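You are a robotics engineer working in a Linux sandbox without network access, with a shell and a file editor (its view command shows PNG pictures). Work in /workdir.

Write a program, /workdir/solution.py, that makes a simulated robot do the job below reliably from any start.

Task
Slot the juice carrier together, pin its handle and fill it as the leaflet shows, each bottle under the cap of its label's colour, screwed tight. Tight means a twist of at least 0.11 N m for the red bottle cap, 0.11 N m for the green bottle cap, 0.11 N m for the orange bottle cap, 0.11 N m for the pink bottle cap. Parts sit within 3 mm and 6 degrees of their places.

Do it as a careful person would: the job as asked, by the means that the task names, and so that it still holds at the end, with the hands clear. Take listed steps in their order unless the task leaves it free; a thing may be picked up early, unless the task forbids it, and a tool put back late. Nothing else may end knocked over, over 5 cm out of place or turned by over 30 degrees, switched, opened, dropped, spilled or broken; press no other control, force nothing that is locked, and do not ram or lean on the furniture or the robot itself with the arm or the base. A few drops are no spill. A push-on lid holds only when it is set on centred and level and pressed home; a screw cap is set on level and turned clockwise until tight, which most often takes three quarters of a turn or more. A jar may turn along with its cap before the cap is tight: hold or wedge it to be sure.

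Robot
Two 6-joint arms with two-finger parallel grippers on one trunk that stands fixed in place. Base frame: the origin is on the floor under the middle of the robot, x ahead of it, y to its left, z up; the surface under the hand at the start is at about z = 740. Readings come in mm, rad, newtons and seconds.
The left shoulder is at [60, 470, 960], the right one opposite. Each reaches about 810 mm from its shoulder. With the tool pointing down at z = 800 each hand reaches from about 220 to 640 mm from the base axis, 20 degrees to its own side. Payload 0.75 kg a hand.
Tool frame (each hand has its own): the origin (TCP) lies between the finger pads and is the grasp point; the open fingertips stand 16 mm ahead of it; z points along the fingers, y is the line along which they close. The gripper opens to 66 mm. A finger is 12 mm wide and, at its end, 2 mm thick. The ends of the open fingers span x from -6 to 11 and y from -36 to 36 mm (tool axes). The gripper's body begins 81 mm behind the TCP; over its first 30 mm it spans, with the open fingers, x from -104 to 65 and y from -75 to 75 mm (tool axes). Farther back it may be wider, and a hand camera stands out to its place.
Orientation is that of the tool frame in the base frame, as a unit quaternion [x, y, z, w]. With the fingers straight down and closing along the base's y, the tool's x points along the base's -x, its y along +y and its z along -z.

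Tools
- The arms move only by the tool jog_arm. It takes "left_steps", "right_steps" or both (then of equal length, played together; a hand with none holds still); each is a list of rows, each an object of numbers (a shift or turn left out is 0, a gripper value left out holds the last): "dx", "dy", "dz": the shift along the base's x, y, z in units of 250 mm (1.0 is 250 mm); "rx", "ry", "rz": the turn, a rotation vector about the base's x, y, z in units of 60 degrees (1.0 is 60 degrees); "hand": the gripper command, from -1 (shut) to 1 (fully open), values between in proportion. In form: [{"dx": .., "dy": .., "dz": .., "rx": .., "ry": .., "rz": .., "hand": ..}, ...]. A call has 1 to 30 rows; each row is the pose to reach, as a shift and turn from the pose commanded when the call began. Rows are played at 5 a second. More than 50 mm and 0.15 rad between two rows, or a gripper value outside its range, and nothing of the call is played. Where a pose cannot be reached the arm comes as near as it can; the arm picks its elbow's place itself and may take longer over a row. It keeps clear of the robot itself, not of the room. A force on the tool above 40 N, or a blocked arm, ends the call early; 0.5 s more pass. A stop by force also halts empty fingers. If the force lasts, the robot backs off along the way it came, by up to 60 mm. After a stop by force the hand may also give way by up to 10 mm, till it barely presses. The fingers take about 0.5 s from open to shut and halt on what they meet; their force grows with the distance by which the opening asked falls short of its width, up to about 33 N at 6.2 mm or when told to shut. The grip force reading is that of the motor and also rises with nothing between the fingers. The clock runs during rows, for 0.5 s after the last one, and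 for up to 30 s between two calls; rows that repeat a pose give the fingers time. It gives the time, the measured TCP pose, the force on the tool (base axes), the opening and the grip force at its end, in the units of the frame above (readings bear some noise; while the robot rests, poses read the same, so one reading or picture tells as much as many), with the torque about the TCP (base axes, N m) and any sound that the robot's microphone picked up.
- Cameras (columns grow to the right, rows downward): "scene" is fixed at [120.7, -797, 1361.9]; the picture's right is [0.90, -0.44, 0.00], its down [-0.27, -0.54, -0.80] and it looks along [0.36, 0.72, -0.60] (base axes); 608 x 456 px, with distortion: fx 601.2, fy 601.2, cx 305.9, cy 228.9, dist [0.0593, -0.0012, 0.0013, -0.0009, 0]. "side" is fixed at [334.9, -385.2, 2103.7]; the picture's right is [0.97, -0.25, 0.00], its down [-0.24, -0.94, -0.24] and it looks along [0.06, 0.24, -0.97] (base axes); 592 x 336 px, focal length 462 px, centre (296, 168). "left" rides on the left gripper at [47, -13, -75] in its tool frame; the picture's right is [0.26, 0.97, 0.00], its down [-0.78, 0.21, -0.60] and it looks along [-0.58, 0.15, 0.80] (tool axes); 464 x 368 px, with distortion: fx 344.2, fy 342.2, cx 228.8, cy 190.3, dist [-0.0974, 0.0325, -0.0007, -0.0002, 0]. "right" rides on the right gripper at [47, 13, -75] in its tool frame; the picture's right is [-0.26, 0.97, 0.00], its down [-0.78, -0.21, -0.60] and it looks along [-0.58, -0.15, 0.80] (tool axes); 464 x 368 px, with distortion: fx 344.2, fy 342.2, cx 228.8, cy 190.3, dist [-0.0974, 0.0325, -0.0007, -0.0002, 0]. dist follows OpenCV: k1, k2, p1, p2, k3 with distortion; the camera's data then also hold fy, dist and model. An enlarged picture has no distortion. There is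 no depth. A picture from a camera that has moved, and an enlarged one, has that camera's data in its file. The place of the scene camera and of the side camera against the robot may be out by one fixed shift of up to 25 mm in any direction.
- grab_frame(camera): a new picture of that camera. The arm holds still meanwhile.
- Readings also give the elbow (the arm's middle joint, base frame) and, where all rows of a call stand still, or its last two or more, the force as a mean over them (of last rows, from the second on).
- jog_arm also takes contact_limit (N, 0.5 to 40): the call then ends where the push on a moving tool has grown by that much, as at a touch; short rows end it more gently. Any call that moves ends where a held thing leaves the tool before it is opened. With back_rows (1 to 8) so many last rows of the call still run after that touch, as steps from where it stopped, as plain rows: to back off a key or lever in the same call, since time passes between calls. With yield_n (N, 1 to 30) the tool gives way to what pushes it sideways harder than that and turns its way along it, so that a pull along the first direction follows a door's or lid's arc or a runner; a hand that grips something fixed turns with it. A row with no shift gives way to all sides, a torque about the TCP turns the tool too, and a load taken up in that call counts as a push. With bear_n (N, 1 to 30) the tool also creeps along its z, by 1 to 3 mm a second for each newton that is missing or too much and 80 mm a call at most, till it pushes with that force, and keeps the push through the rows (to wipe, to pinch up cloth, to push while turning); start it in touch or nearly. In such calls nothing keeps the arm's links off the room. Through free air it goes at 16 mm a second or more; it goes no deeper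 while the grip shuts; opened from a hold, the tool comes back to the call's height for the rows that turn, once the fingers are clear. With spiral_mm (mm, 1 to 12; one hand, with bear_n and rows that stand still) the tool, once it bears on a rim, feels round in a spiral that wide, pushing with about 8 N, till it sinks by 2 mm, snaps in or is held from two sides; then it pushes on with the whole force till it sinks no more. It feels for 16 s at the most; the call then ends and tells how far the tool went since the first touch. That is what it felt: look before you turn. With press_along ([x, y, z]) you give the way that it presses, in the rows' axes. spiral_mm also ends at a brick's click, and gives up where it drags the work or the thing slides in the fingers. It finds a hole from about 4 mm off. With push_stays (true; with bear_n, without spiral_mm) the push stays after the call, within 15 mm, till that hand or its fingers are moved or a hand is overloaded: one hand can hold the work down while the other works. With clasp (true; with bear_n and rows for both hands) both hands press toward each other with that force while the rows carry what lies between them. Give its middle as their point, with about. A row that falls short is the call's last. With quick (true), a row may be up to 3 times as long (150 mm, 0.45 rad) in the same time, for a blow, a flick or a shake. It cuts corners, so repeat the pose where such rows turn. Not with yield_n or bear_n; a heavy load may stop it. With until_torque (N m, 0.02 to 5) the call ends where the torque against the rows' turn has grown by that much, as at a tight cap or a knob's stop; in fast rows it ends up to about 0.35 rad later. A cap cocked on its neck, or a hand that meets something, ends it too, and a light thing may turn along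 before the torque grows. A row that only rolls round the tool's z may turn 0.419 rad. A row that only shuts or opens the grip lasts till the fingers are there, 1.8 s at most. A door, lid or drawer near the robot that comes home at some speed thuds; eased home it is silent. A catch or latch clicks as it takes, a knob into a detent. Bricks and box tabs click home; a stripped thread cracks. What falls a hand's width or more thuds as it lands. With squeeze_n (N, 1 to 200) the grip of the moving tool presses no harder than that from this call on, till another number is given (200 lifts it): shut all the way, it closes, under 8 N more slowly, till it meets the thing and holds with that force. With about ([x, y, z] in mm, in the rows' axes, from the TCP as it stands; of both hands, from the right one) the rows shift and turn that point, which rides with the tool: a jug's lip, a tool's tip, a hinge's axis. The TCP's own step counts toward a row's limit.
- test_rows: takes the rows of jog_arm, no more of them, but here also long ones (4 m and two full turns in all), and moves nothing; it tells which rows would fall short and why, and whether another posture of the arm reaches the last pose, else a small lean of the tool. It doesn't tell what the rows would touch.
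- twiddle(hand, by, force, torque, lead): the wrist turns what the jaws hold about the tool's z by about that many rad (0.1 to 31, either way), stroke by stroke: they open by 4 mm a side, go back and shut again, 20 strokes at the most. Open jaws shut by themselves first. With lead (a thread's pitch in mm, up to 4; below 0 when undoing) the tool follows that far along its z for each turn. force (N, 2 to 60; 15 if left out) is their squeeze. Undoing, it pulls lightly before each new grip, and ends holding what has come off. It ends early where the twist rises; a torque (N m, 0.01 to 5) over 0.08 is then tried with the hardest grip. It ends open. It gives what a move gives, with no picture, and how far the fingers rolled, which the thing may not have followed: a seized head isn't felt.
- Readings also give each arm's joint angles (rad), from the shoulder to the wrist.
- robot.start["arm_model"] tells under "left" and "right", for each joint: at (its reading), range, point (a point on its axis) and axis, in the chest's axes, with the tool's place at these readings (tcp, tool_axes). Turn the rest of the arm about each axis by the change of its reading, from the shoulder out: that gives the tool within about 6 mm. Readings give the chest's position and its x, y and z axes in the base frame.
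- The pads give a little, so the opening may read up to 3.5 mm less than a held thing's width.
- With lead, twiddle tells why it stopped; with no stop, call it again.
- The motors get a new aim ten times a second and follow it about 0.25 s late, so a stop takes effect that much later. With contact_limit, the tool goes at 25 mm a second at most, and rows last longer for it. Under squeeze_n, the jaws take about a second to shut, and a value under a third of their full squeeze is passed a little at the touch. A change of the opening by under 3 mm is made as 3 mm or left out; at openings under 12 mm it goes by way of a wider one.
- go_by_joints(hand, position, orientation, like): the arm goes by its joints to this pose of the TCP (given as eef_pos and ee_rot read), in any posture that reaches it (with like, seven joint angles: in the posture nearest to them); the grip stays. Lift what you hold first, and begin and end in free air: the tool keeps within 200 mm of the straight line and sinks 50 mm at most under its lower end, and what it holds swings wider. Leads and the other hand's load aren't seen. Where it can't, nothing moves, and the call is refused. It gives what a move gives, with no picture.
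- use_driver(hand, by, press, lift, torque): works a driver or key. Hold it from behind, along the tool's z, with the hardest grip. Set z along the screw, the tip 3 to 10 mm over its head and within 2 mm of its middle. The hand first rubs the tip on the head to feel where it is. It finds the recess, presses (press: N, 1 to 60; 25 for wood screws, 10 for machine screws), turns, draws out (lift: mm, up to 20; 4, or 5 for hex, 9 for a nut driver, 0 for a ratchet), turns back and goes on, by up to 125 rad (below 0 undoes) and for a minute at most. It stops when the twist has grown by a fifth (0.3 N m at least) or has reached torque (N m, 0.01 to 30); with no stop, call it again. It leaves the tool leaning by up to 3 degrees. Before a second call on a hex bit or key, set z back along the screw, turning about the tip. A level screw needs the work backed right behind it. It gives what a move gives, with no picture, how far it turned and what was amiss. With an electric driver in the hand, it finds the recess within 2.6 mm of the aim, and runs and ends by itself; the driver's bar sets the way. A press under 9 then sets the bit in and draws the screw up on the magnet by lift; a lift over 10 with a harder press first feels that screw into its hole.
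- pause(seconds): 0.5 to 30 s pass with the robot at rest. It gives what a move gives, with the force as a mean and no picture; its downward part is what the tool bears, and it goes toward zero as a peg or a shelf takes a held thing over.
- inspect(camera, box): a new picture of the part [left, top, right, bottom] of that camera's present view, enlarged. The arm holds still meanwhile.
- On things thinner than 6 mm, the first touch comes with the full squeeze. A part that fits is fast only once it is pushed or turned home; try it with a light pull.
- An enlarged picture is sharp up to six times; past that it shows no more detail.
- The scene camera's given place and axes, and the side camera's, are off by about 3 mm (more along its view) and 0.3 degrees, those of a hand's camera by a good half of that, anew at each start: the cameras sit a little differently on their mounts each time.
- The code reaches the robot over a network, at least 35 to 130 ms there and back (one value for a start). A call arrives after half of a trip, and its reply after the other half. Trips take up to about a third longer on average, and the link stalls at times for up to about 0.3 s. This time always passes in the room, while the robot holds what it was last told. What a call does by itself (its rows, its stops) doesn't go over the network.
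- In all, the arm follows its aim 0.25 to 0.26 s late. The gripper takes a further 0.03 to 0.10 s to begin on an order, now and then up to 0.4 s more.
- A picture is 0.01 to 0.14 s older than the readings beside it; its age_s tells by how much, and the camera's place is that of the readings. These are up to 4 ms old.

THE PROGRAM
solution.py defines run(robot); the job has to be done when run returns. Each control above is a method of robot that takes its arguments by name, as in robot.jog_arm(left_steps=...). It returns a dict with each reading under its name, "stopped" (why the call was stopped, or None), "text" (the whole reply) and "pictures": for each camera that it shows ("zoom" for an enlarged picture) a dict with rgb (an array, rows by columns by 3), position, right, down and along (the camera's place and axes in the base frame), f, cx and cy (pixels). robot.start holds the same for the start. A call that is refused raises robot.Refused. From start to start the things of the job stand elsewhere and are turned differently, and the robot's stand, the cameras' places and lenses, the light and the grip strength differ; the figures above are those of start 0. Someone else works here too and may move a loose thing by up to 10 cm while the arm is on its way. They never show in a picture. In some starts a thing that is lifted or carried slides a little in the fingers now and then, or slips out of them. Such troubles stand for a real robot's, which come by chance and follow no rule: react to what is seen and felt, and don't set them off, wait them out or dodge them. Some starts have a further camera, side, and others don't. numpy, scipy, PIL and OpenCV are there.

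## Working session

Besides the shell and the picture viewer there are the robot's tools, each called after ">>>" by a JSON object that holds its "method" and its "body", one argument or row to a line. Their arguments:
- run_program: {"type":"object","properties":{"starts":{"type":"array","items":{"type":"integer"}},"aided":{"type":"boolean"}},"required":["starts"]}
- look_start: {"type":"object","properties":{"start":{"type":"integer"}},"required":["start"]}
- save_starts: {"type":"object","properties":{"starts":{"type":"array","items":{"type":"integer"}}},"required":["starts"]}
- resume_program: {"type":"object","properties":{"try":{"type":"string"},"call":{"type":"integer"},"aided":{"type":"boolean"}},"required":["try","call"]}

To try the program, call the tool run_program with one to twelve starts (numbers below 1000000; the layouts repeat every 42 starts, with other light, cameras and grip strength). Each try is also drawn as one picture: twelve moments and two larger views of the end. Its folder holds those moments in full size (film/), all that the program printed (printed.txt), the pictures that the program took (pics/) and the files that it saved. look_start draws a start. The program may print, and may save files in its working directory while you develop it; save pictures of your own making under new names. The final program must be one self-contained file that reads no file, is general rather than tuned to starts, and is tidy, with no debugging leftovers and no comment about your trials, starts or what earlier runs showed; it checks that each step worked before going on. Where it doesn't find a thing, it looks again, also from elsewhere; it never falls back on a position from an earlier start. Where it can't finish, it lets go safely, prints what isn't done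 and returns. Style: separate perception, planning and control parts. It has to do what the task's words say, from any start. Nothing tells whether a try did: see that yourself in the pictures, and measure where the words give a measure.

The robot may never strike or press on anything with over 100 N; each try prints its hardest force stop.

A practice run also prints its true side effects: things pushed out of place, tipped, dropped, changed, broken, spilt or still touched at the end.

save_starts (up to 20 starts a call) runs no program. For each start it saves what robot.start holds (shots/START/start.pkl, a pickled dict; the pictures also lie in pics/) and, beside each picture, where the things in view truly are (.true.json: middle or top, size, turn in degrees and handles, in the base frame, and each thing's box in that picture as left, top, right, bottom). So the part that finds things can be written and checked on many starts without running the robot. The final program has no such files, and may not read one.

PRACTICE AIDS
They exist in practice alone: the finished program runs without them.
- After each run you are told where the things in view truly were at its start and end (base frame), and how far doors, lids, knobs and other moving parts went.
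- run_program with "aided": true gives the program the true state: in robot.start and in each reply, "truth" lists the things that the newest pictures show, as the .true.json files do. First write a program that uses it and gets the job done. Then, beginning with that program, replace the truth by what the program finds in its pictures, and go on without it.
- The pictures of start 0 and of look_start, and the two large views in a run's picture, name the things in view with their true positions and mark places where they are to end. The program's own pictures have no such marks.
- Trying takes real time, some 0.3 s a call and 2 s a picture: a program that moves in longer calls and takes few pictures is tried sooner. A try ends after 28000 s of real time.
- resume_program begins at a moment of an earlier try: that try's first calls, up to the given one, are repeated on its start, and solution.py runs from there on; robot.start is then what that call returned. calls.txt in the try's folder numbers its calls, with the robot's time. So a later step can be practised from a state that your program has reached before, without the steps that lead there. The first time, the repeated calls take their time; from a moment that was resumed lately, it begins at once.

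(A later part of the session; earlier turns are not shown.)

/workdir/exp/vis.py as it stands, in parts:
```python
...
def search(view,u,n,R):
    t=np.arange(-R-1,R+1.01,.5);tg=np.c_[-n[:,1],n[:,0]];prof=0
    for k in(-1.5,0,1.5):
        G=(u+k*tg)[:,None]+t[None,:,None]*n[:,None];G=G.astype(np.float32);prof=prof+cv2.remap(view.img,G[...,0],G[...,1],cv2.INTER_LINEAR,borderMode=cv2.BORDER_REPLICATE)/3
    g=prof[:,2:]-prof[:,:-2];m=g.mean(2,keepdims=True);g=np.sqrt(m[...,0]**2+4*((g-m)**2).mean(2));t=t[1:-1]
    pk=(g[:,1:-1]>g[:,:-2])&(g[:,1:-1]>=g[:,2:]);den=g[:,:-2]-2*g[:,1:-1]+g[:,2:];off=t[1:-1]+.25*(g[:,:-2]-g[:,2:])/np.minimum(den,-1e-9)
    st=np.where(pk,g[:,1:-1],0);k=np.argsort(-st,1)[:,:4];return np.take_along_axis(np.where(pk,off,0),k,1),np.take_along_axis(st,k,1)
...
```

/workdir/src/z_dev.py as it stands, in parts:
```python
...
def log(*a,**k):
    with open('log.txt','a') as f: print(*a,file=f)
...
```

```bash
cd /workdir; cat runs/023_start21/log.txt | cut -c1-230 | head -52; ls runs/026_start21 runs/027_start21 | head -30; cat runs/027_start21/log.txt | cut -c1-230 | head -60
```

```text
[-40 -36 -32 -28 -24 -20 -16 -12  -8  -4   0   4   8  12  16  20  24  28  32  36  40] [-2.8 -2.9 -2.8 -2.9 -2.8 -3.  -2.9 -2.8 -2.5 -1.2  0.6  2.3  1.2 -0.1 -1.3 -2.4 -2.8 -2.9 -4.1 -5.9 -7.5]
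4 4
== 0
-0.001/5.9 0.009/5.8 0.009/5.9 0.039/5.8 z -1.8 [5.7 5.7 2.4] cap [398.0, -125.0, 849.0] -123.00 bottle [398.0, -125.0, 805.0] -11.00 0 rel -112.00 [362.0, -132.0] -124.00
-0.002/4.9 -0.012/4.9 -0.002/4.9 0.049/4.7 z -0.0 [0.9 1.1 3.5] cap [398.0, -126.0, 849.0] -122.00 bottle [398.0, -126.0, 805.0] -10.00 0 rel -112.00 [362.0, -132.0] -124.00
0.008/5.5 -0.022/5.3 -0.022/5.3 -0.032/5.3 -0.012/5.3 -0.032/5.3 z 0.7 [-7.  -5.5 -0.2] cap [397.0, -124.0, 849.0] -123.00 bottle [397.0, -124.0, 805.0] -11.00 0 rel -112.00 [362.0, -132.0] -124.00
-0.050/9.6 0.020/9.6 -0.020/9.6 0.010/9.6 -0.020/9.6 -0.070/9.6 z -1.0 [7.8 7.6 0. ] cap [396.0, -124.0, 849.0] -124.00 bottle [396.0, -124.0, 805.0] -12.00 0 rel -112.00 [362.0, -132.0] -124.00
-0.051/2.8 -0.030/2.8 -0.010/2.7 -0.050/2.7 -0.020/2.7 -0.040/2.7 z -0.4 [-5.8 -6.7  1.2] cap [396.0, -124.0, 849.0] -124.00 bottle [396.0, -124.0, 805.0] -12.00 0 rel -112.00 [362.0, -132.0] -124.00
-0.020/3.6 -0.031/5.2 -0.000/5.2 -0.040/5.4 -0.050/5.4 -0.060/5.4 z 0.4 [ 9.2  9.1 -4.3] cap [395.0, -124.0, 849.0] -124.00 bottle [395.0, -124.0, 805.0] -12.00 0 rel -112.00 [362.0, -132.0] -124.00
-0.001/2.3 -0.031/2.3 -0.071/2.3 -0.060/2.3 -0.001/2.3 -0.050/2.3 z -0.2 [-6.9 -6.6  0.1] cap [394.0, -124.0, 849.0] -123.00 bottle [394.0, -124.0, 805.0] -11.00 0 rel -112.00 [362.0, -132.0] -124.00
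== 8
0.049/1.2 0.049/1.2 0.039/1.3 0.039/1.2 z -1.2 [6.  5.7 6.8] cap [395.0, -123.0, 849.0] -124.00 bottle [395.0, -123.0, 805.0] -12.00 0 rel -112.00 [362.0, -132.0] -124.00
-0.029/7.5 -0.010/7.5 -0.020/7.0 -0.020/7.0 z -0.1 [ 2.7  3.8 17.8] cap [396.0, -122.0, 849.0] -122.00 bottle [396.0, -122.0, 805.0] -10.00 0 rel -112.00 [362.0, -132.0] -124.00
-0.090/2.2 -0.059/2.4 -0.089/2.3 -0.059/2.3 -0.109/2.3 -0.069/2.4 z -0.2 [5.3 5.3 5.4] cap [394.0, -124.0, 849.0] -122.00 bottle [394.0, -124.0, 805.0] -10.00 0 rel -112.00 [362.0, -132.0] -124.00
0.010/-2.8 0.000/-2.8 -0.010/-2.7 -0.030/-2.7 0.010/-2.7 -0.020/-2.7 z -0.1 [5.2 5.9 5.5] cap [394.0, -124.0, 849.0] -122.00 bottle [394.0, -124.0, 805.0] -10.00 0 rel -112.00 [362.0, -132.0] -124.00
-0.080/7.2 -0.089/7.3 -0.050/7.3 -0.059/7.0 -0.049/7.0 -0.049/7.0 z -1.5 [-4.3 -4.8 13.6] cap [394.0, -123.0, 849.0] -122.00 bottle [394.0, -123.0, 805.0] -10.00 0 rel -112.00 [362.0, -132.0] -124.00
0.061/-0.8 0.060/-0.8 0.010/-0.8 0.020/-0.8 0.070/-0.8 0.020/-0.8 z -1.0 [5.  4.1 5.4] cap [394.0, -124.0, 849.0] -121.00 bottle [394.0, -124.0, 805.0] -10.00 0 rel -111.00 [362.0, -132.0] -124.00
0.011/-2.7 -0.081/0.3 -0.061/2.2 -0.070/3.9 -0.060/4.2 -0.091/4.2 z -0.4 [ 0.1  0.3 15. ] cap [395.0, -122.0, 849.0] -122.00 bottle [395.0, -122.0, 805.0] -10.00 0 rel -112.00 [362.0, -132.0] -124.00
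== 12
0.060/2.4 -0.040/2.3 -0.080/2.3 -0.100/2.3 z -0.5 [8.  6.6 7. ] cap [395.0, -122.0, 849.0] -122.00 bottle [395.0, -122.0, 805.0] -10.00 0 rel -112.00 [362.0, -132.0] -124.00
-0.040/4.1 0.000/2.1 0.010/0.4 0.041/0.1 z 0.1 [-4.1 -5.4 13.4] cap [395.0, -122.0, 849.0] -122.00 bottle [395.0, -122.0, 805.0] -10.00 0 rel -112.00 [362.0, -132.0] -124.00
-0.050/0.0 -0.119/0.0 -0.020/0.0 -0.050/0.0 -0.090/0.0 -0.060/0.0 z -1.6 [ 7.   6.4 10.8] cap [395.0, -123.0, 849.0] -122.00 bottle [395.0, -123.0, 805.0] -10.00 0 rel -112.00 [362.0, -132.0] -124.00
0.010/5.5 -0.050/5.7 0.000/5.7 -0.030/5.7 -0.010/5.7 0.049/6.7 z -2.1 [-3.8 -2.1 16.3] cap [394.0, -123.0, 849.0] -121.00 bottle [394.0, -123.0, 805.0] -9.00 0 rel -112.00 [362.0, -132.0] -124.00
-0.049/3.4 -0.019/3.4 -0.039/3.4 -0.029/3.4 -0.030/3.4 -0.079/3.4 z -0.8 [ 6.7  5.9 11.8] cap [395.0, -122.0, 849.0] -121.00 bottle [395.0, -122.0, 805.0] -9.00 0 rel -112.00 [362.0, -132.0] -124.00
-0.031/5.5 -0.060/5.8 -0.050/6.7 -0.080/6.7 -0.000/6.8 -0.050/6.8 z -2.2 [ 0.8  1.  19.5] cap [394.0, -123.0, 849.0] -121.00 bottle [394.0, -123.0, 805.0] -9.00 0 rel -112.00 [362.0, -132.0] -124.00
0.001/-1.5 0.031/-1.8 0.031/-1.8 0.031/-1.8 0.051/-1.8 0.041/-1.8 z -2.2 [8.6 7.5 9.6] cap [394.0, -123.0, 849.0] -120.00 bottle [394.0, -123.0, 805.0] -8.00 0 rel -112.00 [362.0, -132.0] -124.00
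== 16
-0.080/5.7 -0.070/5.5 -0.130/5.5 -0.049/5.5 z -1.5 [-4.7 -4.  14.4] cap [398.0, -119.0, 849.0] -119.00 bottle [398.0, -119.0, 805.0] -8.00 0 rel -111.00 [362.0, -132.0] -124.00
-0.070/2.1 0.000/2.1 0.020/2.1 -0.020/2.1 z 0.2 [6.6 6.6 6.1] cap [396.0, -123.0, 849.0] -118.00 bottle [396.0, -123.0, 805.0] -6.00 1 rel -112.00 [362.0, -132.0] -124.00
-0.009/-3.4 0.001/-3.4 -0.009/-3.4 0.021/-3.4 0.012/-3.4 0.021/-3.4 z -8.5 [ 6.9  4.8 10. ] cap [392.0, -125.0, 849.0] -120.00 bottle [392.0, -125.0, 805.0] -9.00 0 rel -111.00 [362.0, -132.0] -124.00
-0.069/6.5 -0.079/6.6 -0.109/6.6 -0.139/6.8 -0.119/6.8 -0.129/6.8 z -2.5 [-6.4 -8.3 26.1] cap [394.0, -122.0, 849.0] -119.00 bottle [394.0, -122.0, 805.0] -8.00 0 rel -111.00 [362.0, -132.0] -124.00
-0.030/1.6 -0.000/1.7 -0.020/1.9 -0.020/1.9 -0.040/1.9 -0.070/1.9 z -1.6 [ 1.4  0.7 14.4] cap [393.0, -124.0, 849.0] -119.00 bottle [393.0, -124.0, 805.0] -8.00 0 rel -111.00 [362.0, -132.0] -124.00
0.022/-5.7 -0.017/-5.9 -0.037/-5.8 -0.018/-5.8 -0.038/-5.6 -0.058/-5.6 z -8.3 [ 9.6  8.2 10. ] cap [392.0, -125.0, 849.0] -119.00 bottle [392.0, -125.0, 805.0] -8.00 0 rel -111.00 [362.0, -132.0] -124.00
-0.110/8.2 -0.119/7.9 -0.090/8.0 -0.100/8.0 -0.099/8.0 -0.080/6.3 z -8.4 [ 4.1  3.4 20.4] cap [392.0, -125.0, 849.0] -120.00 bottle [392.0, -125.0, 805.0] -8.00 0 rel -112.00 [362.0, -132.0] -124.00
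== 20
0.049/2.2 0.009/2.3 -0.021/2.3 0.029/2.3 z -0.7 [5.4 6.3 7.1] cap [393.0, -125.0, 849.0] -121.00 bottle [393.0, -125.0, 805.0] -9.00 0 rel -112.00 [362.0, -132.0] -124.00
-0.020/2.6 -0.050/2.6 -0.040/2.8 0.000/2.8 z -1.9 [8.8 8.8 3.9] cap [393.0, -125.0, 849.0] -121.00 bottle [393.0, -125.0, 805.0] -9.00 0 rel -112.00 [362.0, -132.0] -124.00
0.001/-0.6 0.000/-0.6 -0.049/-0.6 0.002/-0.5 -0.018/-0.4 -0.018/-0.4 z -10.4 [ 3.1 -0.5 22.8] cap [393.0, -124.0, 849.0] -121.00 bottle [393.0, -124.0, 805.0] -9.00 0 rel -112.00 [362.0, -132.0] -124.00
0.014/-2.8 -0.035/-2.8 -0.026/-2.8 -0.016/-2.8 -0.026/-2.8 -0.026/-2.8 z -10.5 [-0.5 -3.2 21.8] cap [393.0, -124.0, 849.0] -122.00 bottle [393.0, -124.0, 805.0] -11.00 0 rel -111.00 [362.0, -132.0] -124.00
-0.079/4.1 -0.039/2.4 -0.030/2.4 0.011/2.4 -0.039/2.4 -0.009/2.4 z -11.3 [-2.2 -4.5 21.7] cap [392.0, -125.0, 849.0] -123.00 bottle [392.0, -125.0, 805.0] -11.00 0 rel -112.00 [362.0, -132.0] -124.00
-0.051/7.5 -0.041/7.8 -0.051/8.7 -0.041/8.8 0.000/7.9 -0.020/7.4 z -2.8 [ 6.6  5.5 21.8] cap [394.0, -123.0, 849.0] -123.00 bottle [394.0, -123.0, 805.0] -11.00 0 rel -112.00 [362.0, -132.0] -124.00
0.099/-5.1 0.079/-5.1 0.139/-5.1 0.109/-5.1 0.059/-5.1 0.089/-5.0 z -9.6 [ 9.6  6.1 14.3] cap [393.0, -125.0, 849.0] -121.00 bottle [393.0, -125.0, 805.0] -8.00 0 rel -113.00 [362.0, -132.0] -124.00
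== 26
-0.040/5.7 0.038/3.8 0.029/3.7 -0.002/3.7 z -1.6 [-6.8 -6.6 12.9] cap [394.0, -124.0, 849.0] -120.00 bottle [394.0, -124.0, 805.0] -8.00 0 rel -112.00 [362.0, -132.0] -124.00
-0.020/1.8 -0.010/3.5 -0.060/3.9 0.020/3.9 z -1.9 [9.4 9.1 4.7] cap [393.0, -124.0, 849.0] -120.00 bottle [393.0, -124.0, 805.0] -8.00 0 rel -112.00 [362.0, -132.0] -124.00
-0.028/4.1 -0.078/4.1 -0.059/4.1 -0.050/4.1 -0.059/4.1 -0.061/4.1 z -10.2 [-3.4 -5.5 31.2] cap [392.0, -125.0, 849.0] -121.00 bottle [392.0, -125.0, 805.0] -9.00 0 rel -112.00 [362.0, -132.0] -124.00
-0.088/5.1 -0.077/5.3 -0.098/5.1 -0.107/5.1 -0.088/5.1 -0.127/5.0 z -9.3 [ 5.9  4.2 24.1] cap [395.0, -121.0, 849.0] -124.00 bottle [395.0, -121.0, 805.0] -12.00 0 rel -112.00 [362.0, -132.0] -124.00
0.009/-3.5 0.010/-3.4 0.000/-3.7 0.010/-3.4 -0.030/-3.4 0.010/-3.4 z -9.6 [ 6.6  4.1 22.3] cap [393.0, -124.0, 849.0] -127.00 bottle [393.0, -124.0, 805.0] -14.00 0 rel -113.00 [362.0, -132.0] -124.00
-0.086/3.8 -0.086/3.7 -0.058/3.7 -0.036/3.8 -0.047/3.9 -0.061/3.6 z -10.1 [-0.6 -2.1 18.7] cap [395.0, -122.0, 849.0] -125.00 bottle [395.0, -122.0, 805.0] -15.00 0 rel -110.00 [362.0, -132.0] -124.00
-0.109/1.9 -0.069/-0.0 -0.048/0.0 -0.059/-0.0 -0.029/-0.0 -0.065/-0.1 z -9.7 [ 2.4 -0.6 32.9] cap [392.0, -125.0, 849.0] -124.00 bottle [392.0, -125.0, 805.0] -15.00 0 rel -109.00 [361.0, -132.0] -124.00
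runs/026_start21:
calls.txt
film
film.png
log.txt
pics
printed.txt
solution.py

runs/027_start21:
calls.txt
film
film.png
log.txt
pics
printed.txt
solution.py
start | cap [398.0, -124.0, 849.0] -122.00 b [398.0, -124.0] -10.00 0 rel -112.00 [362.0, -132.0]
12 0 None P18 to 18 None | -114/4 F[ 6.  5. 38.] | 58/-5 F[-10. -10.  26.] [0.4 0.1 0.2] | cap [398.0, -124.0, 849.0] -86.00 b [398.0, -124.0] -9.00 0 rel -77.00 [362.0, -132.0]
12 0 None P18 to 18 None | -91/5 F[-2. -2. 32.] | 62/-3 F[-10.  -9.  27.] [1.3 0.6 0.5] | cap [398.0, -124.0, 849.0] -50.00 b [398.0, -124.0] -8.00 0 rel -42.00 [362.0, -132.0]
12 0 None P18 to 18 None | -99/6 F[-0. -1. 31.] | 54/-3 F[-10.  -8.  28.] [0.5 1.  0.7] | cap [398.0, -124.0, 850.0] -13.00 b [398.0, -124.0] -7.00 0 rel -6.00 [362.0, -132.0]
12 0 0.15 P18 to -17 None | -68/3 F[-2. -0. 30.] | -206/17 F[10.  8. 22.] [ 0.7 -2.8  0.7] | cap [397.0, -124.0, 849.0] -49.00 b [397.0, -124.0] -8.00 0 rel -41.00 [362.0, -132.0]
12 0 0.15 P18 to -17 None | -37/6 F[-7. -6. 29.] | -167/17 F[ 8.  8. 22.] [ 0.1 -1.5  0.4] | cap [397.0, -125.0, 849.0] -85.00 b [397.0, -125.0] -8.00 0 rel -77.00 [362.0, -132.0]
12 0 0.15 P18 to -17 None | -77/6 F[ 3.  3. 34.] | -80/16 F[ 7.  7. 19.] [-0.2 -1.6  0.1] | cap [396.0, -126.0, 849.0] -120.00 b [396.0, -126.0] -10.00 0 rel -110.00 [362.0, -132.0]
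   !c989 jog_arm stopped in row 9 (right hand): the torque grew by the amount asked; the commanded pose is now the measured one ['stopped in row 9 (right hand): the torque grew by the amount asked; the commanded pose is now the me
12 0 0.15 P18 to -4 stopped in row 9 (right hand): the torque grew | -65/5 F[-1. -1. 32.] | 44/-0 F[-2. -2.  1.] [-1.2 -1.5  0.3] | cap [396.0, -128.0, 849.0] -142.00 b [396.0, -128.0] -21.00 0 rel -121.00 [362.0, -132.0]
   !c996 jog_arm stopped in row 3 (right hand): the torque grew by the amount asked; the commanded pose is now the measured one ['stopped in row 3 (right hand): the torque grew by the amount asked; the commanded pose is now the me
12 0 0.15 P18 to 16 stopped in row 3 (right hand): the torque grew | -31/19 F[ 4.  3. 20.] | 35/0 F[-6. -5. -1.] [-0.7 -1.4  0.7] | cap [396.0, -128.0, 849.0] -145.00 b [396.0, -128.0] -24.00 0 rel -121.00 [362.0, -132.0]
==
   !c1004 jog_arm stopped in row 6 (right hand): the force on the tool passed its limit at 40 N (the readings are from after the stop); the commanded pose is now the measured one ['stopped in row 6 (right hand): the force on the t
press stop stopped in row 6 (right hand): the force on the tool passed 
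12 0 None P22 to 18 None | 2/-0 F[-1.  0.  2.] | 93/-5 F[-11.  -9.  32.] [-0.  -0.1  0.1] | cap [395.0, -128.0, 849.0] -110.00 b [395.0, -128.0] -22.00 0 rel -88.00 [362.0, -132.0]
   !c1012 jog_arm stopped in row 11 (right hand): the torque grew by the amount asked; the commanded pose is now the measured one ['stopped in row 11 (right hand): the torque grew by the amount asked; the commanded pose is now the
12 1.5 0.15 P18 to -13 stopped in row 11 (right hand): the torque gre | -112/13 F[ 2.  1. 32.] | -20/0 F[-5. -3.  0.] [-0.9  0.   0.8] | cap [396.0, -128.0, 849.0] -141.00 b [396.0, -128.0] -24.00 0 rel -117.00 [362.0, -132.0]
12 1.5 0.15 P18 to -17 None | -41/15 F[ 7.  6. 31.] | -196/19 F[ 9. 10. 19.] [-0.9  1.6  0.4] | cap [399.0, -131.0, 849.0] -157.00 b [399.0, -131.0] -40.00 0 rel -117.00 [362.0, -132.0]
12 1.5 0.15 P18 to -16 None | -137/11 F[12.  9. 34.] | -239/22 F[ 8. 10. 19.] [-3.5  3.2  0.4] | cap [400.0, -131.0, 849.0] -163.00 b [400.0, -131.0] -44.00 0 rel -119.00 [362.0, -132.0]
==
12 0 None P22 to 17 None | -147/5 F[ 5.  3. 38.] | 69/-3 F[-11.  -9.  31.] [-0.1 -0.7  0.1] | cap [400.0, -131.0, 849.0] -128.00 b [400.0, -131.0] -43.00 0 rel -85.00 [362.0, -132.0]
12 -1.5 0.15 P18 to -17 None | -47/8 F[ 8.  6. 20.] | -192/20 F[ 9.  7. 22.] [-2.2 -1.8  0.3] | cap [400.0, -130.0, 849.0] -163.00 b [400.0, -130.0] -46.00 0 rel -117.00 [362.0, -132.0]
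   !c1054 jog_arm stopped in row 4 (right hand): the torque grew by the amount asked; the commanded pose is now the measured one ['stopped in row 4 (right hand): the torque grew by the amount asked; the commanded pose is now the m
12 -1.5 0.15 P18 to 9 stopped in row 4 (right hand): the torque grew | -3/8 F[ 6.  6. 18.] | 1/0 F[-7. -5.  0.] [-2.  -3.2  0.8] | cap [400.0, -131.0, 849.0] -169.00 b [400.0, -131.0] -48.00 0 rel -121.00 [362.0, -132.0]
12 -1.5 0.15 P18 to -17 None | 3/-1 F[ 2.  2. 30.] | -132/7 F[ 8.  5. 21.] [-0.3 -3.4 -0.1] | cap [400.0, -131.0, 849.0] 171.00 b [400.0, -131.0] -64.00 0 rel -125.00 [362.0, -132.0]
==
12 0 None P22 to 19 None | -43/-8 F[ 5.  3. 39.] | -15/-0 F[-9. -7. 31.] [0.2 0.1 0.1] | cap [399.0, -131.0, 849.0] -158.00 b [399.0, -131.0] -60.00 0 rel -98.00 [362.0, -132.0]
   !c1079 jog_arm stopped in row 9 (right hand): the torque grew by the amount asked; the commanded pose is now the measured one ['stopped in row 9 (right hand): the torque grew by the amount asked; the commanded pose is now the m
22 0 0.15 P18 to -3 stopped in row 9 (right hand): the torque grew | -9/1 F[ 6.  5. 19.] | 44/0 F[-8. -6. -0.] [-0.7 -1.5  1.9] | cap [399.0, -131.0, 849.0] -180.00 b [399.0, -131.0] -61.00 0 rel -119.00 [362.0, -132.0]
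22 0 0.15 P18 to -16 None | -22/7 F[ 2.  0. 31.] | -319/20 F[ 9.  8. 21.] [-0.9  0.4  1.1] | cap [400.0, -131.0, 849.0] 157.00 b [400.0, -131.0] -76.00 0 rel -127.00 [362.0, -132.0]
22 0 0.15 P18 to -17 None | -81/5 F[ 8.  5. 33.] | -331/16 F[10.  7. 23.] [-1.3 -0.1  1. ] | cap [400.0, -132.0, 849.0] 130.00 b [400.0, -132.0] -100.00 0 rel -130.00 [362.0, -132.0]
==
12 0 None P22 to 17 None | -72/-3 F[ 9.  7. 38.] | 74/-3 F[-10. -10.  31.] [ 3.7 -5.  -0.4] | cap [399.0, -131.0, 849.0] 137.00 b [399.0, -131.0] -93.00 0 rel -130.00 [362.0, -132.0]
   !c1112 jog_arm stopped in row 12 (right hand): the torque grew by the amount asked; the commanded pose is now the measured one ['stopped in row 12 (right hand): the torque grew by the amount asked; the commanded pose is now the
22 1.5 0.15 P18 to -13 stopped in row 12 (right hand): the torque gre | -92/10 F[ 0. -0. 30.] | 36/0 F[-9. -6. -1.] [-4.5  3.3  2.2] | cap [399.0, -131.0, 849.0] 133.00 b [399.0, -131.0] -97.00 0 rel -130.00 [362.0, -132.0]
22 1.5 0.15 P18 to -19 None | 27/1 F[10.  7. 33.] | -27/-5 F[ 8.  4. 22.] [ 4.3 -4.8  0.9] | cap [397.0, -131.0, 849.0] 126.00 b [398.0, -131.0] -104.00 2 rel -130.00 [362.0, -132.0]
22 1.5 0.15 P18 to -16 None | -161/7 F[ 4.  3. 31.] | -398/30 F[ 8.  9. 21.] [-4.2  4.5  1.1] | cap [400.0, -131.0, 849.0] 123.00 b [400.0, -131.0] -108.00 0 rel -129.00 [362.0, -132.0]
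==
12 0 None P22 to 17 None | -213/2 F[ 2.  2. 35.] | 117/-10 F[-11. -10.  32.] [ 3.1 -5.1 -0.1] | cap [399.0, -131.0, 849.0] 127.00 b [399.0, -131.0] -103.00 0 rel -130.00 [362.0, -132.0]
22 -1.5 0.15 P18 to -18 None | 11/1 F[ 4.  3. 21.] | -132/4 F[10.  5. 24.] [ 2.1 -5.9  1.3] | cap [400.0, -131.0, 849.0] 116.00 b [400.0, -131.0] -114.00 0 rel -130.00 [362.0, -132.0]
22 -1.5 0.15 P18 to -18 None | 46/-4 F[ 7.  3. 34.] | -150/6 F[ 9.  4. 25.] [ 2.  -5.4  1. ] | cap [400.0, -131.0, 849.0] 106.00 b [400.0, -131.0] -124.00 0 rel -130.00 [362.0, -132.0]
22 -1.5 0.15 P18 to -18 None | 47/1 F[10.  8. 35.] | -119/5 F[ 7.  4. 24.] [ 2.1 -5.8  1.2] | cap [400.0, -131.0, 849.0] 92.00 b [400.0, -131.0] -138.00 0 rel -130.00 [362.0, -132.0]
==
12 0 None P22 to 17 None | -10/-6 F[-5. -4. 34.] | 326/-25 F[-13.  -8.  34.] [-4.7  2.  -0.3] | cap [395.0, -129.0, 849.0] 115.00 b [395.0, -129.0] -116.00 0 rel -129.00 [362.0, -132.0]
30 0 0.15 P18 to -17 None | 36/2 F[ 8.  6. 23.] | -238/14 F[ 9.  4. 24.] [ 1.5 -3.6  1.8] | cap [398.0, -131.0, 849.0] 81.00 b [398.0, -131.0] -149.00 0 rel -130.00 [362.0, -132.0]
   !c1182 jog_arm stopped in row 6 (right hand): the force on the tool passed its limit at 40 N (the readings are from after the stop); the commanded pose is now the measured one ['stopped in row 6 (right hand): the force on the t
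press stop stopped in row 6 (right hand): the force on the tool passed 
30 0 0.15 P18 to -17 None | 45/0 F[-6. -4.  2.] | -332/7 F[11.  7. 25.] [ 1.  -3.4  1.8] | cap [400.0, -132.0, 849.0] 47.00 b [400.0, -132.0] 178.00 0 rel -131.00 [362.0, -132.0]
   !c1190 jog_arm stopped in row 6 (right hand): the force on the tool passed its limit at 40 N (the readings are from after the stop); the commanded pose is now the measured one ['stopped in row 6 (right hand): the force on the t
press stop stopped in row 6 (right hand): the force on the tool passed 
30 0 0.15 P18 to -16 None | -1/0 F[-6. -4.  2.] | -326/10 F[11.  7. 24.] [-0.9 -0.6  1.8] | cap [400.0, -131.0, 849.0] 38.00 b [400.0, -131.0] 168.00 0 rel -130.00 [362.0, -132.0]
==
12 0 None P22 to 17 None | 38/-13 F[ 1.  0. 36.] | 268/-19 F[-13.  -8.  33.] [-5.3 -0.5 -0.2] | cap [394.0, -128.0, 849.0] 66.00 b [394.0, -128.0] -164.00 0 rel -130.00 [362.0, -132.0]
12 0 0.15 P14 to -18 None | -29/5 F[ 6.  4. 25.] | -117/6 F[10.  8. 14.] [ 3.1 -2.5  0.4] | cap [397.0, -130.0, 849.0] 42.00 b [397.0, -130.0] 172.00 0 rel -130.00 [362.0, -132.0]
12 0 0.15 P14 to -17 None | -38/5 F[ 8.  5. 26.] | -163/11 F[ 9.  8. 15.] [-0.6  0.8  0.4] | cap [399.0, -132.0, 849.0] 29.00 b [399.0, -132.0] 160.00 0 rel -131.00 [362.0, -132.0]
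12 0 0.15 P14 to -17 None | -60/5 F[ 7.  5. 14.] | -217/6 F[ 4.  6. 13.] [-3.8  2.3  0.2] | cap [400.0, -131.0, 849.0] 19.00 b [400.0, -131.0] 150.00 0 rel -131.00 [362.0, -132.0]
==
   !c1232 jog_arm stopped in row 6 (right hand): the force on the tool passed its limit at 41 N (the readings are from after the stop); the commanded pose is now the measured one ['stopped in row 6 (right hand): the force on the t
press stop stopped in row 6 (right hand): the force on the tool passed 
12 0 None P22 to 18 None | -19/0 F[-1. -1.  2.] | 126/-5 F[-10. -10.  30.] [ 2.6 -5.2 -0.4] | cap [398.0, -131.0, 849.0] 29.00 b [398.0, -131.0] 160.00 0 rel -131.00 [362.0, -132.0]
```

```bash
cd /workdir; python - <<'E'
import cv2,glob
im=cv2.imread('start0/pics/000_side.png');print(im.shape)
print(glob.glob('v/*')[:40])
E
```

```text
(336, 592, 3)
['v/a.png', 'v/o1.txt', 'v/b.png']
```

```bash
cd /workdir; cat > t16.py <<'E'
import re,sys,glob,numpy as np
for f in sorted(glob.glob('runs/0%s_start*/log.txt'%sys.argv[1])):
    col=None;out={}
    for l in open(f):
        m=re.search(r'== step \d+ \w+ the (\w+) (cap|bottle)',l)
        if m: col=m[1]
        m=re.search(r'TRUE (\w+).* rel (\S+)',l)
        if m: out.setdefault(col,[]).append((m[1],float(m[2])))
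    for c,r in out.items():
        r0=r[0][1];print(f.split('/')[1],c,' '.join('%s%d'%(t[0],(r0-x-512+180)%360-180) for t,x in r[1:14]))
E
python t16.py 29; python t16.py 28
```

```text
029_start14 orange v7 v7 t17 t18 t18 t18 t18 t18 t18 t18 t18 t20 t20
029_start21 orange v6 v6 t15 t16 t16 t17 v17 v16 v16 v16 v16 v16
029_start21 red v9 v9 t21 t22 t28 t28 v28 v28 v28 v28 v27 v27 v27
029_start21 green v11 v11 t20 t24 t24 t24 t24 t25 t25 t25 t25 t24 t24
029_start24 orange v11 v11 t22 t22 t21 t23 t27 t28 t28 t28 t27 t27 t28
029_start28 orange v10 v10 t20 t20 t19 t19 t19 t19 t20 t19 t20 t21 t21
029_start31 orange v7 v7 t17 t18 t24 t25 v25 v24
028_start21 orange r-56 r-130 r-81 r-31 r8 n7 t15 t16 t16 t16 t16 t17 n17
028_start21 red r-76 r153 r-169 r-129 r-92 r-54 r-15 r9 n9 t23 t27 t29 t29
```

```bash
cd /workdir; grep -n "TROUBLE\|   !c" runs/029_start{14,21,24,28,31}/log.txt | grep -v "does not get tight\|torque grew" | cut -c1-220; sed -n 251,262p runs/029_start31/log.txt | cut -c1-200; awk '/== step 9 /,/== step 13 /' runs/029_start28/log.txt | grep -v "close_in miss\|width" | cut -c1-210 | head -150
```

```text
runs/029_start24/log.txt:395:   !c1239 jog_arm stopped in row 7 (right hand): the force on the tool passed its limit at 40 N (the readings are from after the stop); the commanded pose is now the measured one ['stopped in
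runs/029_start28/log.txt:151:TROUBLE 0 Trouble('the fingers met something on their way in') 377 (squeeze) (close_in)
runs/029_start28/log.txt:234:TROUBLE 0 Trouble('the pin does not go in') 578 (transfer) (put)
runs/029_start31/log.txt:254:TROUBLE 0 Trouble('the fingers met something on their way in') 740 (take) (close_in)
runs/029_start31/log.txt:400:TROUBLE 0 OutOfReach('there is no room to set the red cap down') 1331 (transfer) (berth)
runs/029_start31/log.txt:411:TROUBLE 1 OutOfReach('there is no room to set the red cap down') 1360 (transfer) (berth)
runs/029_start31/log.txt:704:TROUBLE 2 OutOfReach('there is no room to set the red cap down') 2281 (transfer) (berth)
runs/029_start31/log.txt:715:TROUBLE 3 OutOfReach('there is no room to set the red cap down') 2310 (transfer) (berth)
runs/029_start31/log.txt:732:TROUBLE 4 OutOfReach('there is no room to set the red cap down') 2358 (transfer) (berth)
== step 15 standing the red bottle in its cell call 731 t 952.9 real 889
plan red bottle (right 0.57 12.00 42 0.00 [])
#64 c738 sight red bottle right+scene+side m0.84/325 [-2.5 0.5 -0.3 | 0.0 -0.1 -0.0] sd [0.3 0.3 0.7] colour 0.88
TROUBLE 0 Trouble('the fingers met something on their way in') 740 (take) (close_in)
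#65 c745 relocate floor scene+side+scene m0.00/0 [1.6 1.9 0.0 | 0.0 0.0 -0.0] sd [0. 0. 0.] sure 0.94
plan red bottle (right 0.57 12.00 42 0.00 [])
#66 c752 sight red bottle right+scene+side m0.85/321 [-0.1 0.4 -0.5 | -0.1 0.0 0.0] sd [0.3 0.3 0.7] colour 0.87
close_in miss [0.1 0.4 2.3]
width 24.10
again 0.84 0.93 0.84 0.92 [-0.1 0.3 -0.1 | 0.7 -0.1 0.0]
#67 c766 load red bottle right+scene m0.84/136 [-0.2 0.3 -0.1 | 0.7 -0.1 0.0] sd [0.3 0.2 0.3] m0.93/1040 [-1.0 -1.2 -0.7 | -0.1 -0.0 0.0] sd [0.1 0.1 0.2]
again 0.83 0.92 0.86 0.92 [-0.3 0.2 0.0 | 0.1 0.1 0.0]
== step 9 pushing pin 1 home call 307 t 412.5 real 427
plan pin (right 3.66 10.00 28 0 [])
#26 c315 sight pin right+side m0.98/186 [-0.2 0.9 -0.4 | -0.1 0.0 -0.8] sd [0.4 0.4 0.7] colour 1.00
again 0.85 0.96 0.93 0.97 [-0.4 0.1 6.4 | -0.1 3.2 0.6]
#27 c329 load pin right m0.93/43 [-0.4 0.1 6.4 | -0.1 3.2 0.6] sd [0.6 0.2 0.7] m0.96/175 [-0.5 -0.4 1.2 | 0.1 -0.2 0.3] sd [0.2 0.2 0.3]
#28 c331 load pin right m0.98/44 [-0.2 0.1 0.2 | -0.0 0.7 -0.2] sd [0.6 0.2 0.6] m0.92/155 [0.2 0.1 1.2 | -0.1 -0.3 0.1] sd [0.2 0.2 0.3]
   adv 14.61 15.80 [-3.9 -0.7 -2.4]
   adv 9.00 10.50 [-1.7 -0.3 -1.8]
   adv 6.00 10.18 [-1.4 -0.2 -2.4]
again 1.00 0.73 1.00 0.96 [-0.2 0.1 0.3 | 0.1 -1.2 -0.2]
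#29 c338 load pin right m1.00/39 [-0.1 0.1 0.1 | 0.1 0.3 -0.4] sd [0.6 0.2 0.7] m0.96/160 [-0.4 1.8 0.8 | -0.2 0.1 -1.4] sd [0.2 0.2 0.3]
pin off [-14.3   0.8  -2.3]
#30 c341 load pin right m0.95/44 [-0.1 0.1 0.1 | -0.0 0.1 -0.2] sd [0.6 0.2 0.6] m0.91/159 [0.2 -0.3 1.0 | -0.1 -0.2 0.3] sd [0.2 0.2 0.3]
   adv 14.42 14.87 [-0.1 -0.   0.5]
   adv 9.00 9.46 [2.4 0.4 0.3]
   adv 6.00 9.50 [ 3.4  0.5 -1.1]
   adv 1.00 4.89 [ 4.6  0.7 -0.3]
   adv 0 4.80 [ 4.7  0.7 -0.4]
again 1.00 0.78 0.87 0.99 [-0.0 0.0 -0.1 | -0.1 -3.4 0.1]
#31 c351 load pin right m1.00/34 [-0.1 -0.0 0.0 | -0.1 0.2 -0.1] sd [0.6 0.2 0.7] m0.99/145 [0.2 5.6 1.1 | -0.2 0.1 -3.4] sd [0.2 0.2 0.3]
pin off [-15.1  -6.4  -2.9]
#32 c354 load pin right m0.98/45 [-0.1 0.0 0.1 | -0.1 -0.1 -0.1] sd [0.6 0.2 0.6] m0.97/153 [-0.4 0.4 1.1 | 0.0 -0.1 0.2] sd [0.2 0.2 0.3]
   adv 15.61 14.64 [0.4 0.  0.7]
   adv 9.00 10.46 [1.4 0.1 0.6]
   adv 0 0.31 [-0.  -0.  -0.8]
again 1.00 0.76 0.97 0.92 [1.1 0.0 -1.4 | -0.0 -5.2 0.1]
#33 c361 load pin right m1.00/30 [0.0 -0.0 -0.0 | -0.1 -0.0 -0.0] sd [0.6 0.2 0.7] m0.92/166 [0.0 2.5 0.7 | 0.1 -0.2 -1.8] sd [0.2 0.3 0.3]
pin off [-5.5 -1.3 -0.6]
#34 c366 seat pin right+scene m0.66/174 [-9.5 -0.5 1.2 | 20.9 0.6 0.5] sd [0.2 0.1 0.2] m0.93/949 [0.2 0.3 1.2 | 0.1 -0.0 -0.1] sd [0.1 0.1 0.1]
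MISFIT pin [-22.9 0.1 0.5 | 1.7 0.7 0.5]
reach (0.94 left 0)
#35 c371 seat pin left+scene m0.64/153 [4.1 -0.5 0.1 | 20.0 0.8 -0.1] sd [0.1 0.2 0.1] m0.93/1301 [0.1 -0.4 0.6 | 0.1 -0.0 0.0] sd [0.1 0.1 0.1]
span 61.13
TROUBLE 0 Trouble('the fingers met something on their way in') 377 (squeeze) (close_in)
#36 c384 relocate floor scene+side+scene m0.00/0 [-0.1 0.4 0.0 | 0.0 0.0 0.0] sd [0. 0. 0.] sure 0.98
#37 c387 seat pin left+scene m0.66/161 [-1.3 -0.5 0.2 | -2.0 0.4 0.3] sd [0.2 0.2 0.2] m0.96/1288 [0.1 -0.2 0.6 | 0.0 0.0 0.1] sd [0.1 0.1 0.1]
MISFIT pin [-19.4 -0.7 -0.5 | 19.7 2.1 0.5]
reach (0.94 left 0)
#38 c391 seat pin left+scene m0.66/164 [0.3 -0.3 0.4 | -11.0 -0.1 0.2] sd [0.1 0.1 0.2] m0.94/1287 [0.3 0.1 0.7 | 0.1 -0.0 -0.0] sd [0.1 0.1 0.1]
span 61.83
squeezed 46.00
squeezed 42.30 3.70 [-1.2  0.4  1.5]
#39 c411 seat pin left+scene m0.91/117 [-0.7 1.6 0.5 | 5.7 -0.4 0.1] sd [0.1 0.1 0.2] m0.95/1261 [-1.6 0.3 0.3 | -0.0 0.1 -0.0] sd [0.1 0.1 0.1]
MISFIT pin [-1.1 0.2 -0.5 | -13.4 -0.3 0.2]
reach (2.28 right 0)
#40 c416 seat pin right+scene m0.94/131 [0.2 -0.1 1.1 | -3.5 0.5 -0.6] sd [0.2 0.1 0.2] m0.95/906 [-0.2 -0.2 1.3 | 0.1 0.0 -0.2] sd [0.1 0.1 0.1]
roll 16.91
#41 c429 seat pin right+scene+side m0.97/174 [-0.8 -0.9 0.6 | -0.7 0.4 -0.3] sd [0.1 0.1 0.2] m0.96/943 [0.5 0.2 1.0 | 0.1 0.2 0.1] sd [0.1 0.1 0.2]
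MISFIT pin [-0.7 -0.2 -0.6 | -0.9 0.5 -0.4]
== step 10 bringing the hole for pin 2 within reach call 429 t 602.8 real 586
site [390.1  60. ] -71.42 from [428.9  63.6] 3.58
drag plan (left 1.07 18 [])
drag plan (left 1.07 18 [])
#42 c437 sight floor left+scene+side m0.97/2371 [-0.3 0.2 0.5 | 0.0 0.1 -0.1] sd [0.2 0.1 0.2] colour 1
drag None [1.5 1.0 -1.5 | 0.2 -0.2 -1.6]
#43 c454 sight floor left+scene+side m0.97/2877 [-0.3 4.0 0.7 | 0.3 0.2 2.1] sd [0.2 0.1 0.2] colour 1
== step 11 pushing pin 2 home call 454 t 643.0 real 624
plan pin None
plan pin (left 2.87 15.00 32 0 [])
#44 c462 sight pin left+scene+side m0.96/248 [-0.8 -0.2 0.8 | 0.0 0.1 0.6] sd [0.1 0.1 0.8] colour 1.00
#45 c475 load pin left+scene m0.88/95 [-0.0 -0.3 -0.9 | -0.1 0.9 0.4] sd [0.2 0.2 0.7]
   adv 1.35 2.55 [ 0.5 -2.4  0. ]
   adv 0 1.03 [ 0.7 -2.2  0. ]
plan pin (right 1.28 10.00 32 0 [])
#46 c490 sight pin right+scene+side m0.97/234 [-0.3 0.2 0.4 | -0.2 -0.0 -0.6] sd [0.4 0.1 0.8] colour 1.00
#47 c505 load pin right+scene+side m0.96/73 [0.2 0.3 0.8 | 0.0 -0.1 0.1] sd [0.2 0.1 0.3] m0.98/1333 [0.6 -0.3 1.6 | 0.3 0.1 0.1] sd [0.1 0.1 0.2]
#48 c509 load pin right+scene+side m0.94/72 [-0.0 -0.0 -0.0 | -0.1 -0.2 -0.0] sd [0.2 0.1 0.3] m0.98/1316 [-0.0 0.3 1.5 | 0.3 0.1 -0.0] sd [0.1 0.1 0.2]
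   adv 14.69 14.67 [-0.   0.1 -0.7]
   adv 9.00 9.46 [-1.1  2.7  0.5]
   adv 6.00 8.96 [-1.2  3.  -0.2]
   adv 1.00 4.91 [-1.7  4.3 -0.2]
   adv 0 4.77 [-1.7  4.2 -0.2]
again 0.94 0.71 0.82 0.95 [0.8 0.3 -2.3 | 0.2 -9.9 -0.5]
#49 c517 load pin right+scene m0.94/48 [-0.4 0.2 0.7 | 0.1 0.6 -0.2] sd [0.5 0.2 0.6] m0.95/370 [-0.3 5.2 1.5 | 0.2 0.2 2.8] sd [0.1 0.2 0.2]
pin off [-14.3   6.1  -1.2]
#50 c522 load pin right+scene+side m0.91/67 [-0.6 0.1 0.7 | 0.1 0.4 -0.0] sd [0.3 0.1 0.4] m0.95/1342 [0.2 0.1 1.2 | 0.1 -0.0 0.2] sd [0.1 0.1 0.2]
   adv 14.87 15.67 [ 0.1 -0.2 -0.2]
   adv 9.00 10.28 [-0.4  0.8 -0.9]
   adv 6.00 9.85 [-0.2  0.5 -1.1]
   adv 0 0.48 [-0.1  0.2 -0.2]
again 1.00 0.71 0.93 0.97 [1.0 -0.0 -1.1 | -0.0 -6.7 0.1]
#51 c530 load pin right+scene m1.00/43 [0.5 -0.2 -0.2 | -0.1 0.8 -0.1] sd [0.5 0.2 0.6] m0.97/326 [-0.4 3.1 1.2 | -0.2 -0.0 2.0] sd [0.1 0.2 0.3]
pin off [-6.1  0.8 -1. ]
again 0.95 0.67 0.96 0.97 [0.9 -0.0 -1.4 | -0.1 -3.0 0.1]
#52 c535 load pin right+scene+side m0.95/66 [-0.2 0.1 0.3 | 0.1 -0.3 0.1] sd [0.3 0.1 0.4] m0.97/1278 [1.9 -5.9 1.2 | 0.0 -0.1 -3.7] sd [0.1 0.1 0.2]
   adv 14.63 14.85 [ 0.  -0.   0.6]
   adv 9.00 7.42 [-1.2  2.9  2.2]
   adv 1.00 4.30 [-1.5  3.5  0.2]
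   adv 0 3.94 [-1.6  3.7 -0.2]
again 0.98 0.71 0.93 0.91 [-0.2 0.0 0.1 | 0.2 -1.1 -0.1]
#53 c546 load pin right+scene m0.98/47 [-0.2 0.1 0.3 | 0.0 0.2 0.0] sd [0.5 0.2 0.6] m0.91/350 [-0.3 5.9 1.2 | -0.0 -0.0 3.5] sd [0.1 0.2 0.2]
pin off [-14.9   6.   -1.5]
#54 c551 load pin right+scene+side m1.00/66 [-0.1 0.0 -0.1 | 0.1 -0.5 -0.3] sd [0.3 0.1 0.4] m0.95/1317 [0.1 0.4 1.1 | 0.0 -0.2 0.2] sd [0.1 0.1 0.2]
   adv 14.71 16.20 [ 0.1 -0.2  0.2]
   adv 9.00 7.70 [ 0.1 -0.2 -0. ]
   adv 0 1.94 [ 0.1 -0.3 -0. ]
again 0.94 0.75 0.96 0.92 [0.7 -0.0 -0.9 | 0.0 -4.6 0.2]
#55 c562 load pin right+scene m0.94/47 [0.4 -0.1 -0.5 | -0.1 0.5 -0.1] sd [0.5 0.2 0.6] m0.92/326 [-0.1 3.0 1.1 | -0.1 -0.1 1.8] sd [0.1 0.2 0.3]
pin off [-7.2  0.7 -0.5]
again 0.88 0.86 0.99 0.97 [-0.3 0.1 0.4 | 0.1 -0.2 0.2]
#56 c567 load pin right+scene+side m0.99/67 [-0.3 0.1 0.4 | 0.1 -0.2 0.2] sd [0.3 0.1 0.4] m0.97/1265 [0.1 -1.8 1.1 | -0.0 -0.3 -1.2] sd [0.1 0.1 0.2]
   adv 15.87 16.37 [ 0.6 -1.2  1.4]
   adv 9.00 7.95 [-0.8  1.5 -0.8]
   adv 0 0.59 [ 0.5 -0.9 -1.3]
again 1.00 0.73 0.93 0.93 [-0.2 -0.0 0.0 | 0.0 -3.7 0.1]
#57 c576 load pin right+scene m1.00/43 [0.3 -0.1 -0.4 | -0.1 0.2 -0.1] sd [0.5 0.2 0.6] m0.93/284 [0.6 3.9 1.1 | -0.0 -0.2 2.2] sd [0.1 0.3 0.3]
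pin off [-7.4  0.7 -1.7]
TROUBLE 0 Trouble('the pin does not go in') 578 (transfer) (put)
   adv 15.65 15.82 [0.5 0.3 0. ]
   adv 12.65 10.78 [-0.8 -2.2  0. ]
   adv 9.65 9.43 [-0.3 -1.3  0. ]
   adv 0 2.42 [-1.1 -0.4  0. ]
#58 c596 relocate floor scene+side+scene m0.00/0 [0.6 -0.7 0.0 | 0.0 0.0 -0.4] sd [0. 0. 0.] sure 0.98
plan pin (right 5.13 10.00 32 0 [orange bottle])
plan orange bottle (right 1.22 12.00 42 0 [])
#59 c602 sight orange bottle right+scene m0.83/210 [2.4 -0.9 0.3 | 0.1 -0.2 0.0] sd [0.3 0.2 0.6] colour 0.65
again 0.77 0.73 [-0.8 -0.2 -0.3 | -0.2 0.8 0.0]
#60 c616 load orange bottle right+scene+side m0.77/159 [-0.2 -0.4 -1.5 | -0.2 0.9 0.0] sd [0.4 0.2 0.5]
   adv 2.84 3.15 [0.  0.1 0. ]
   adv 0 -0.94 [-0.8  0.  -0. ]
plan pin (right 1.21 10.00 32 0 [])
#61 c630 sight pin right+scene+side m0.98/225 [0.2 0.7 0.6 | -0.1 -0.0 0.5] sd [0.4 0.1 0.7] colour 1.00
#62 c647 load pin right+scene+side m0.98/61 [-0.3 0.3 0.4 | 0.1 0.0 0.0] sd [0.4 0.2 0.4] m0.96/1332 [-0.4 0.4 1.1 | -0.0 -0.2 0.1] sd [0.1 0.1 0.2]
#63 c651 load pin right+scene+side m0.98/61 [-0.2 0.1 0.6 | 0.1 1.4 -0.2] sd [0.4 0.2 0.4] m0.96/1288 [0.3 -0.2 1.0 | -0.0 -0.3 -0.0] sd [0.1 0.1 0.2]
   adv 15.51 16.36 [-0.8  1.4 -0.2]
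   adv 9.00 9.15 [ 0.3 -0.5 -0.4]
   adv 0 0.57 [-0.1  0.1 -0.1]
#64 c662 load pin right+scene m1.00/39 [0.1 -0.1 -0.1 | -0.1 0.9 0.0] sd [0.5 0.2 0.6] m0.97/296 [-0.1 -0.2 1.0 | -0.1 -0.2 -0.0] sd [0.1 0.3 0.3]
pin off [-0.3 -0.2 -0.1]
#65 c668 seat pin right+scene+side m0.88/160 [0.2 -0.2 0.7 | -1.0 0.4 0.4] sd [0.2 0.1 0.2] m0.98/1334 [0.1 -0.1 1.0 | -0.0 -0.2 -0.0] sd [0.1 0.1 0.2]
MISFIT pin [-12.6 -0.3 0.6 | 18.0 0.4 0.5]
reach (1.32 right 0)
#66 c672 seat pin right+side m0.82/152 [-1.7 0.7 0.9 | -12.6 0.3 -0.1] sd [0.1 0.1 0.2] m0.97/1576 [-0.2 -0.2 1.3 | -0.0 -0.1 0.1] sd [0.1 0.1 0.1]
span 57.18
squeezed 46.20
squeezed 42.30 3.70 [-0.1  0.8 -0.7]
#67 c691 seat pin right+side m0.94/124 [-1.3 0.5 0.6 | -5.6 -0.9 0.1] sd [0.1 0.1 0.2] m0.97/1460 [-0.5 0.1 1.3 | 0.1 -0.0 -0.1] sd [0.1 0.1 0.1]
MISFIT pin [-1.1 -0.3 -0.6 | 13.4 -0.8 0.1]
reach (2.27 right 0)
#68 c696 seat pin right+scene+side m0.97/116 [-0.1 0.5 1.2 | 0.8 -1.1 0.0] sd [0.2 0.1 0.2] m0.96/1164 [0.2 0.0 1.0 | 0.1 -0.2 0.0] sd [0.1 0.2 0.2]
roll 14.45
#69 c711 seat pin right+scene m0.93/123 [-2.3 1.4 0.1 | -4.1 -0.5 -0.3] sd [0.1 0.1 0.2] m0.98/678 [-1.3 0.9 0.8 | 0.2 0.1 -0.2] sd [0.1 0.2 0.2]
MISFIT pin [-2.7 0.1 -0.5 | -4.2 -0.4 -0.0]
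reach (1.33 right 0)
#70 c715 seat pin right+side m0.95/128 [-0.2 -0.8 0.9 | 2.1 -0.7 0.4] sd [0.1 0.1 0.2] m0.98/1568 [0.5 -0.9 1.3 | 0.1 0.0 0.3] sd [0.1 0.1 0.1]
span 45.26
squeezed 42.30 3.70 [-0.5 -0.6  0.9]
#71 c732 seat pin right+side m0.91/124 [-2.4 0.1 0.8 | -17.4 -0.6 -0.4] sd [0.1 0.2 0.2] m0.97/1488 [0.3 -0.8 1.0 | 0.0 -0.0 -0.3] sd [0.1 0.1 0.1]
MISFIT pin [-1.0 -0.1 -0.2 | 1.6 -0.5 -0.2]
== step 12 bringing the cells within reach call 732 t 1005.6 real 977
```

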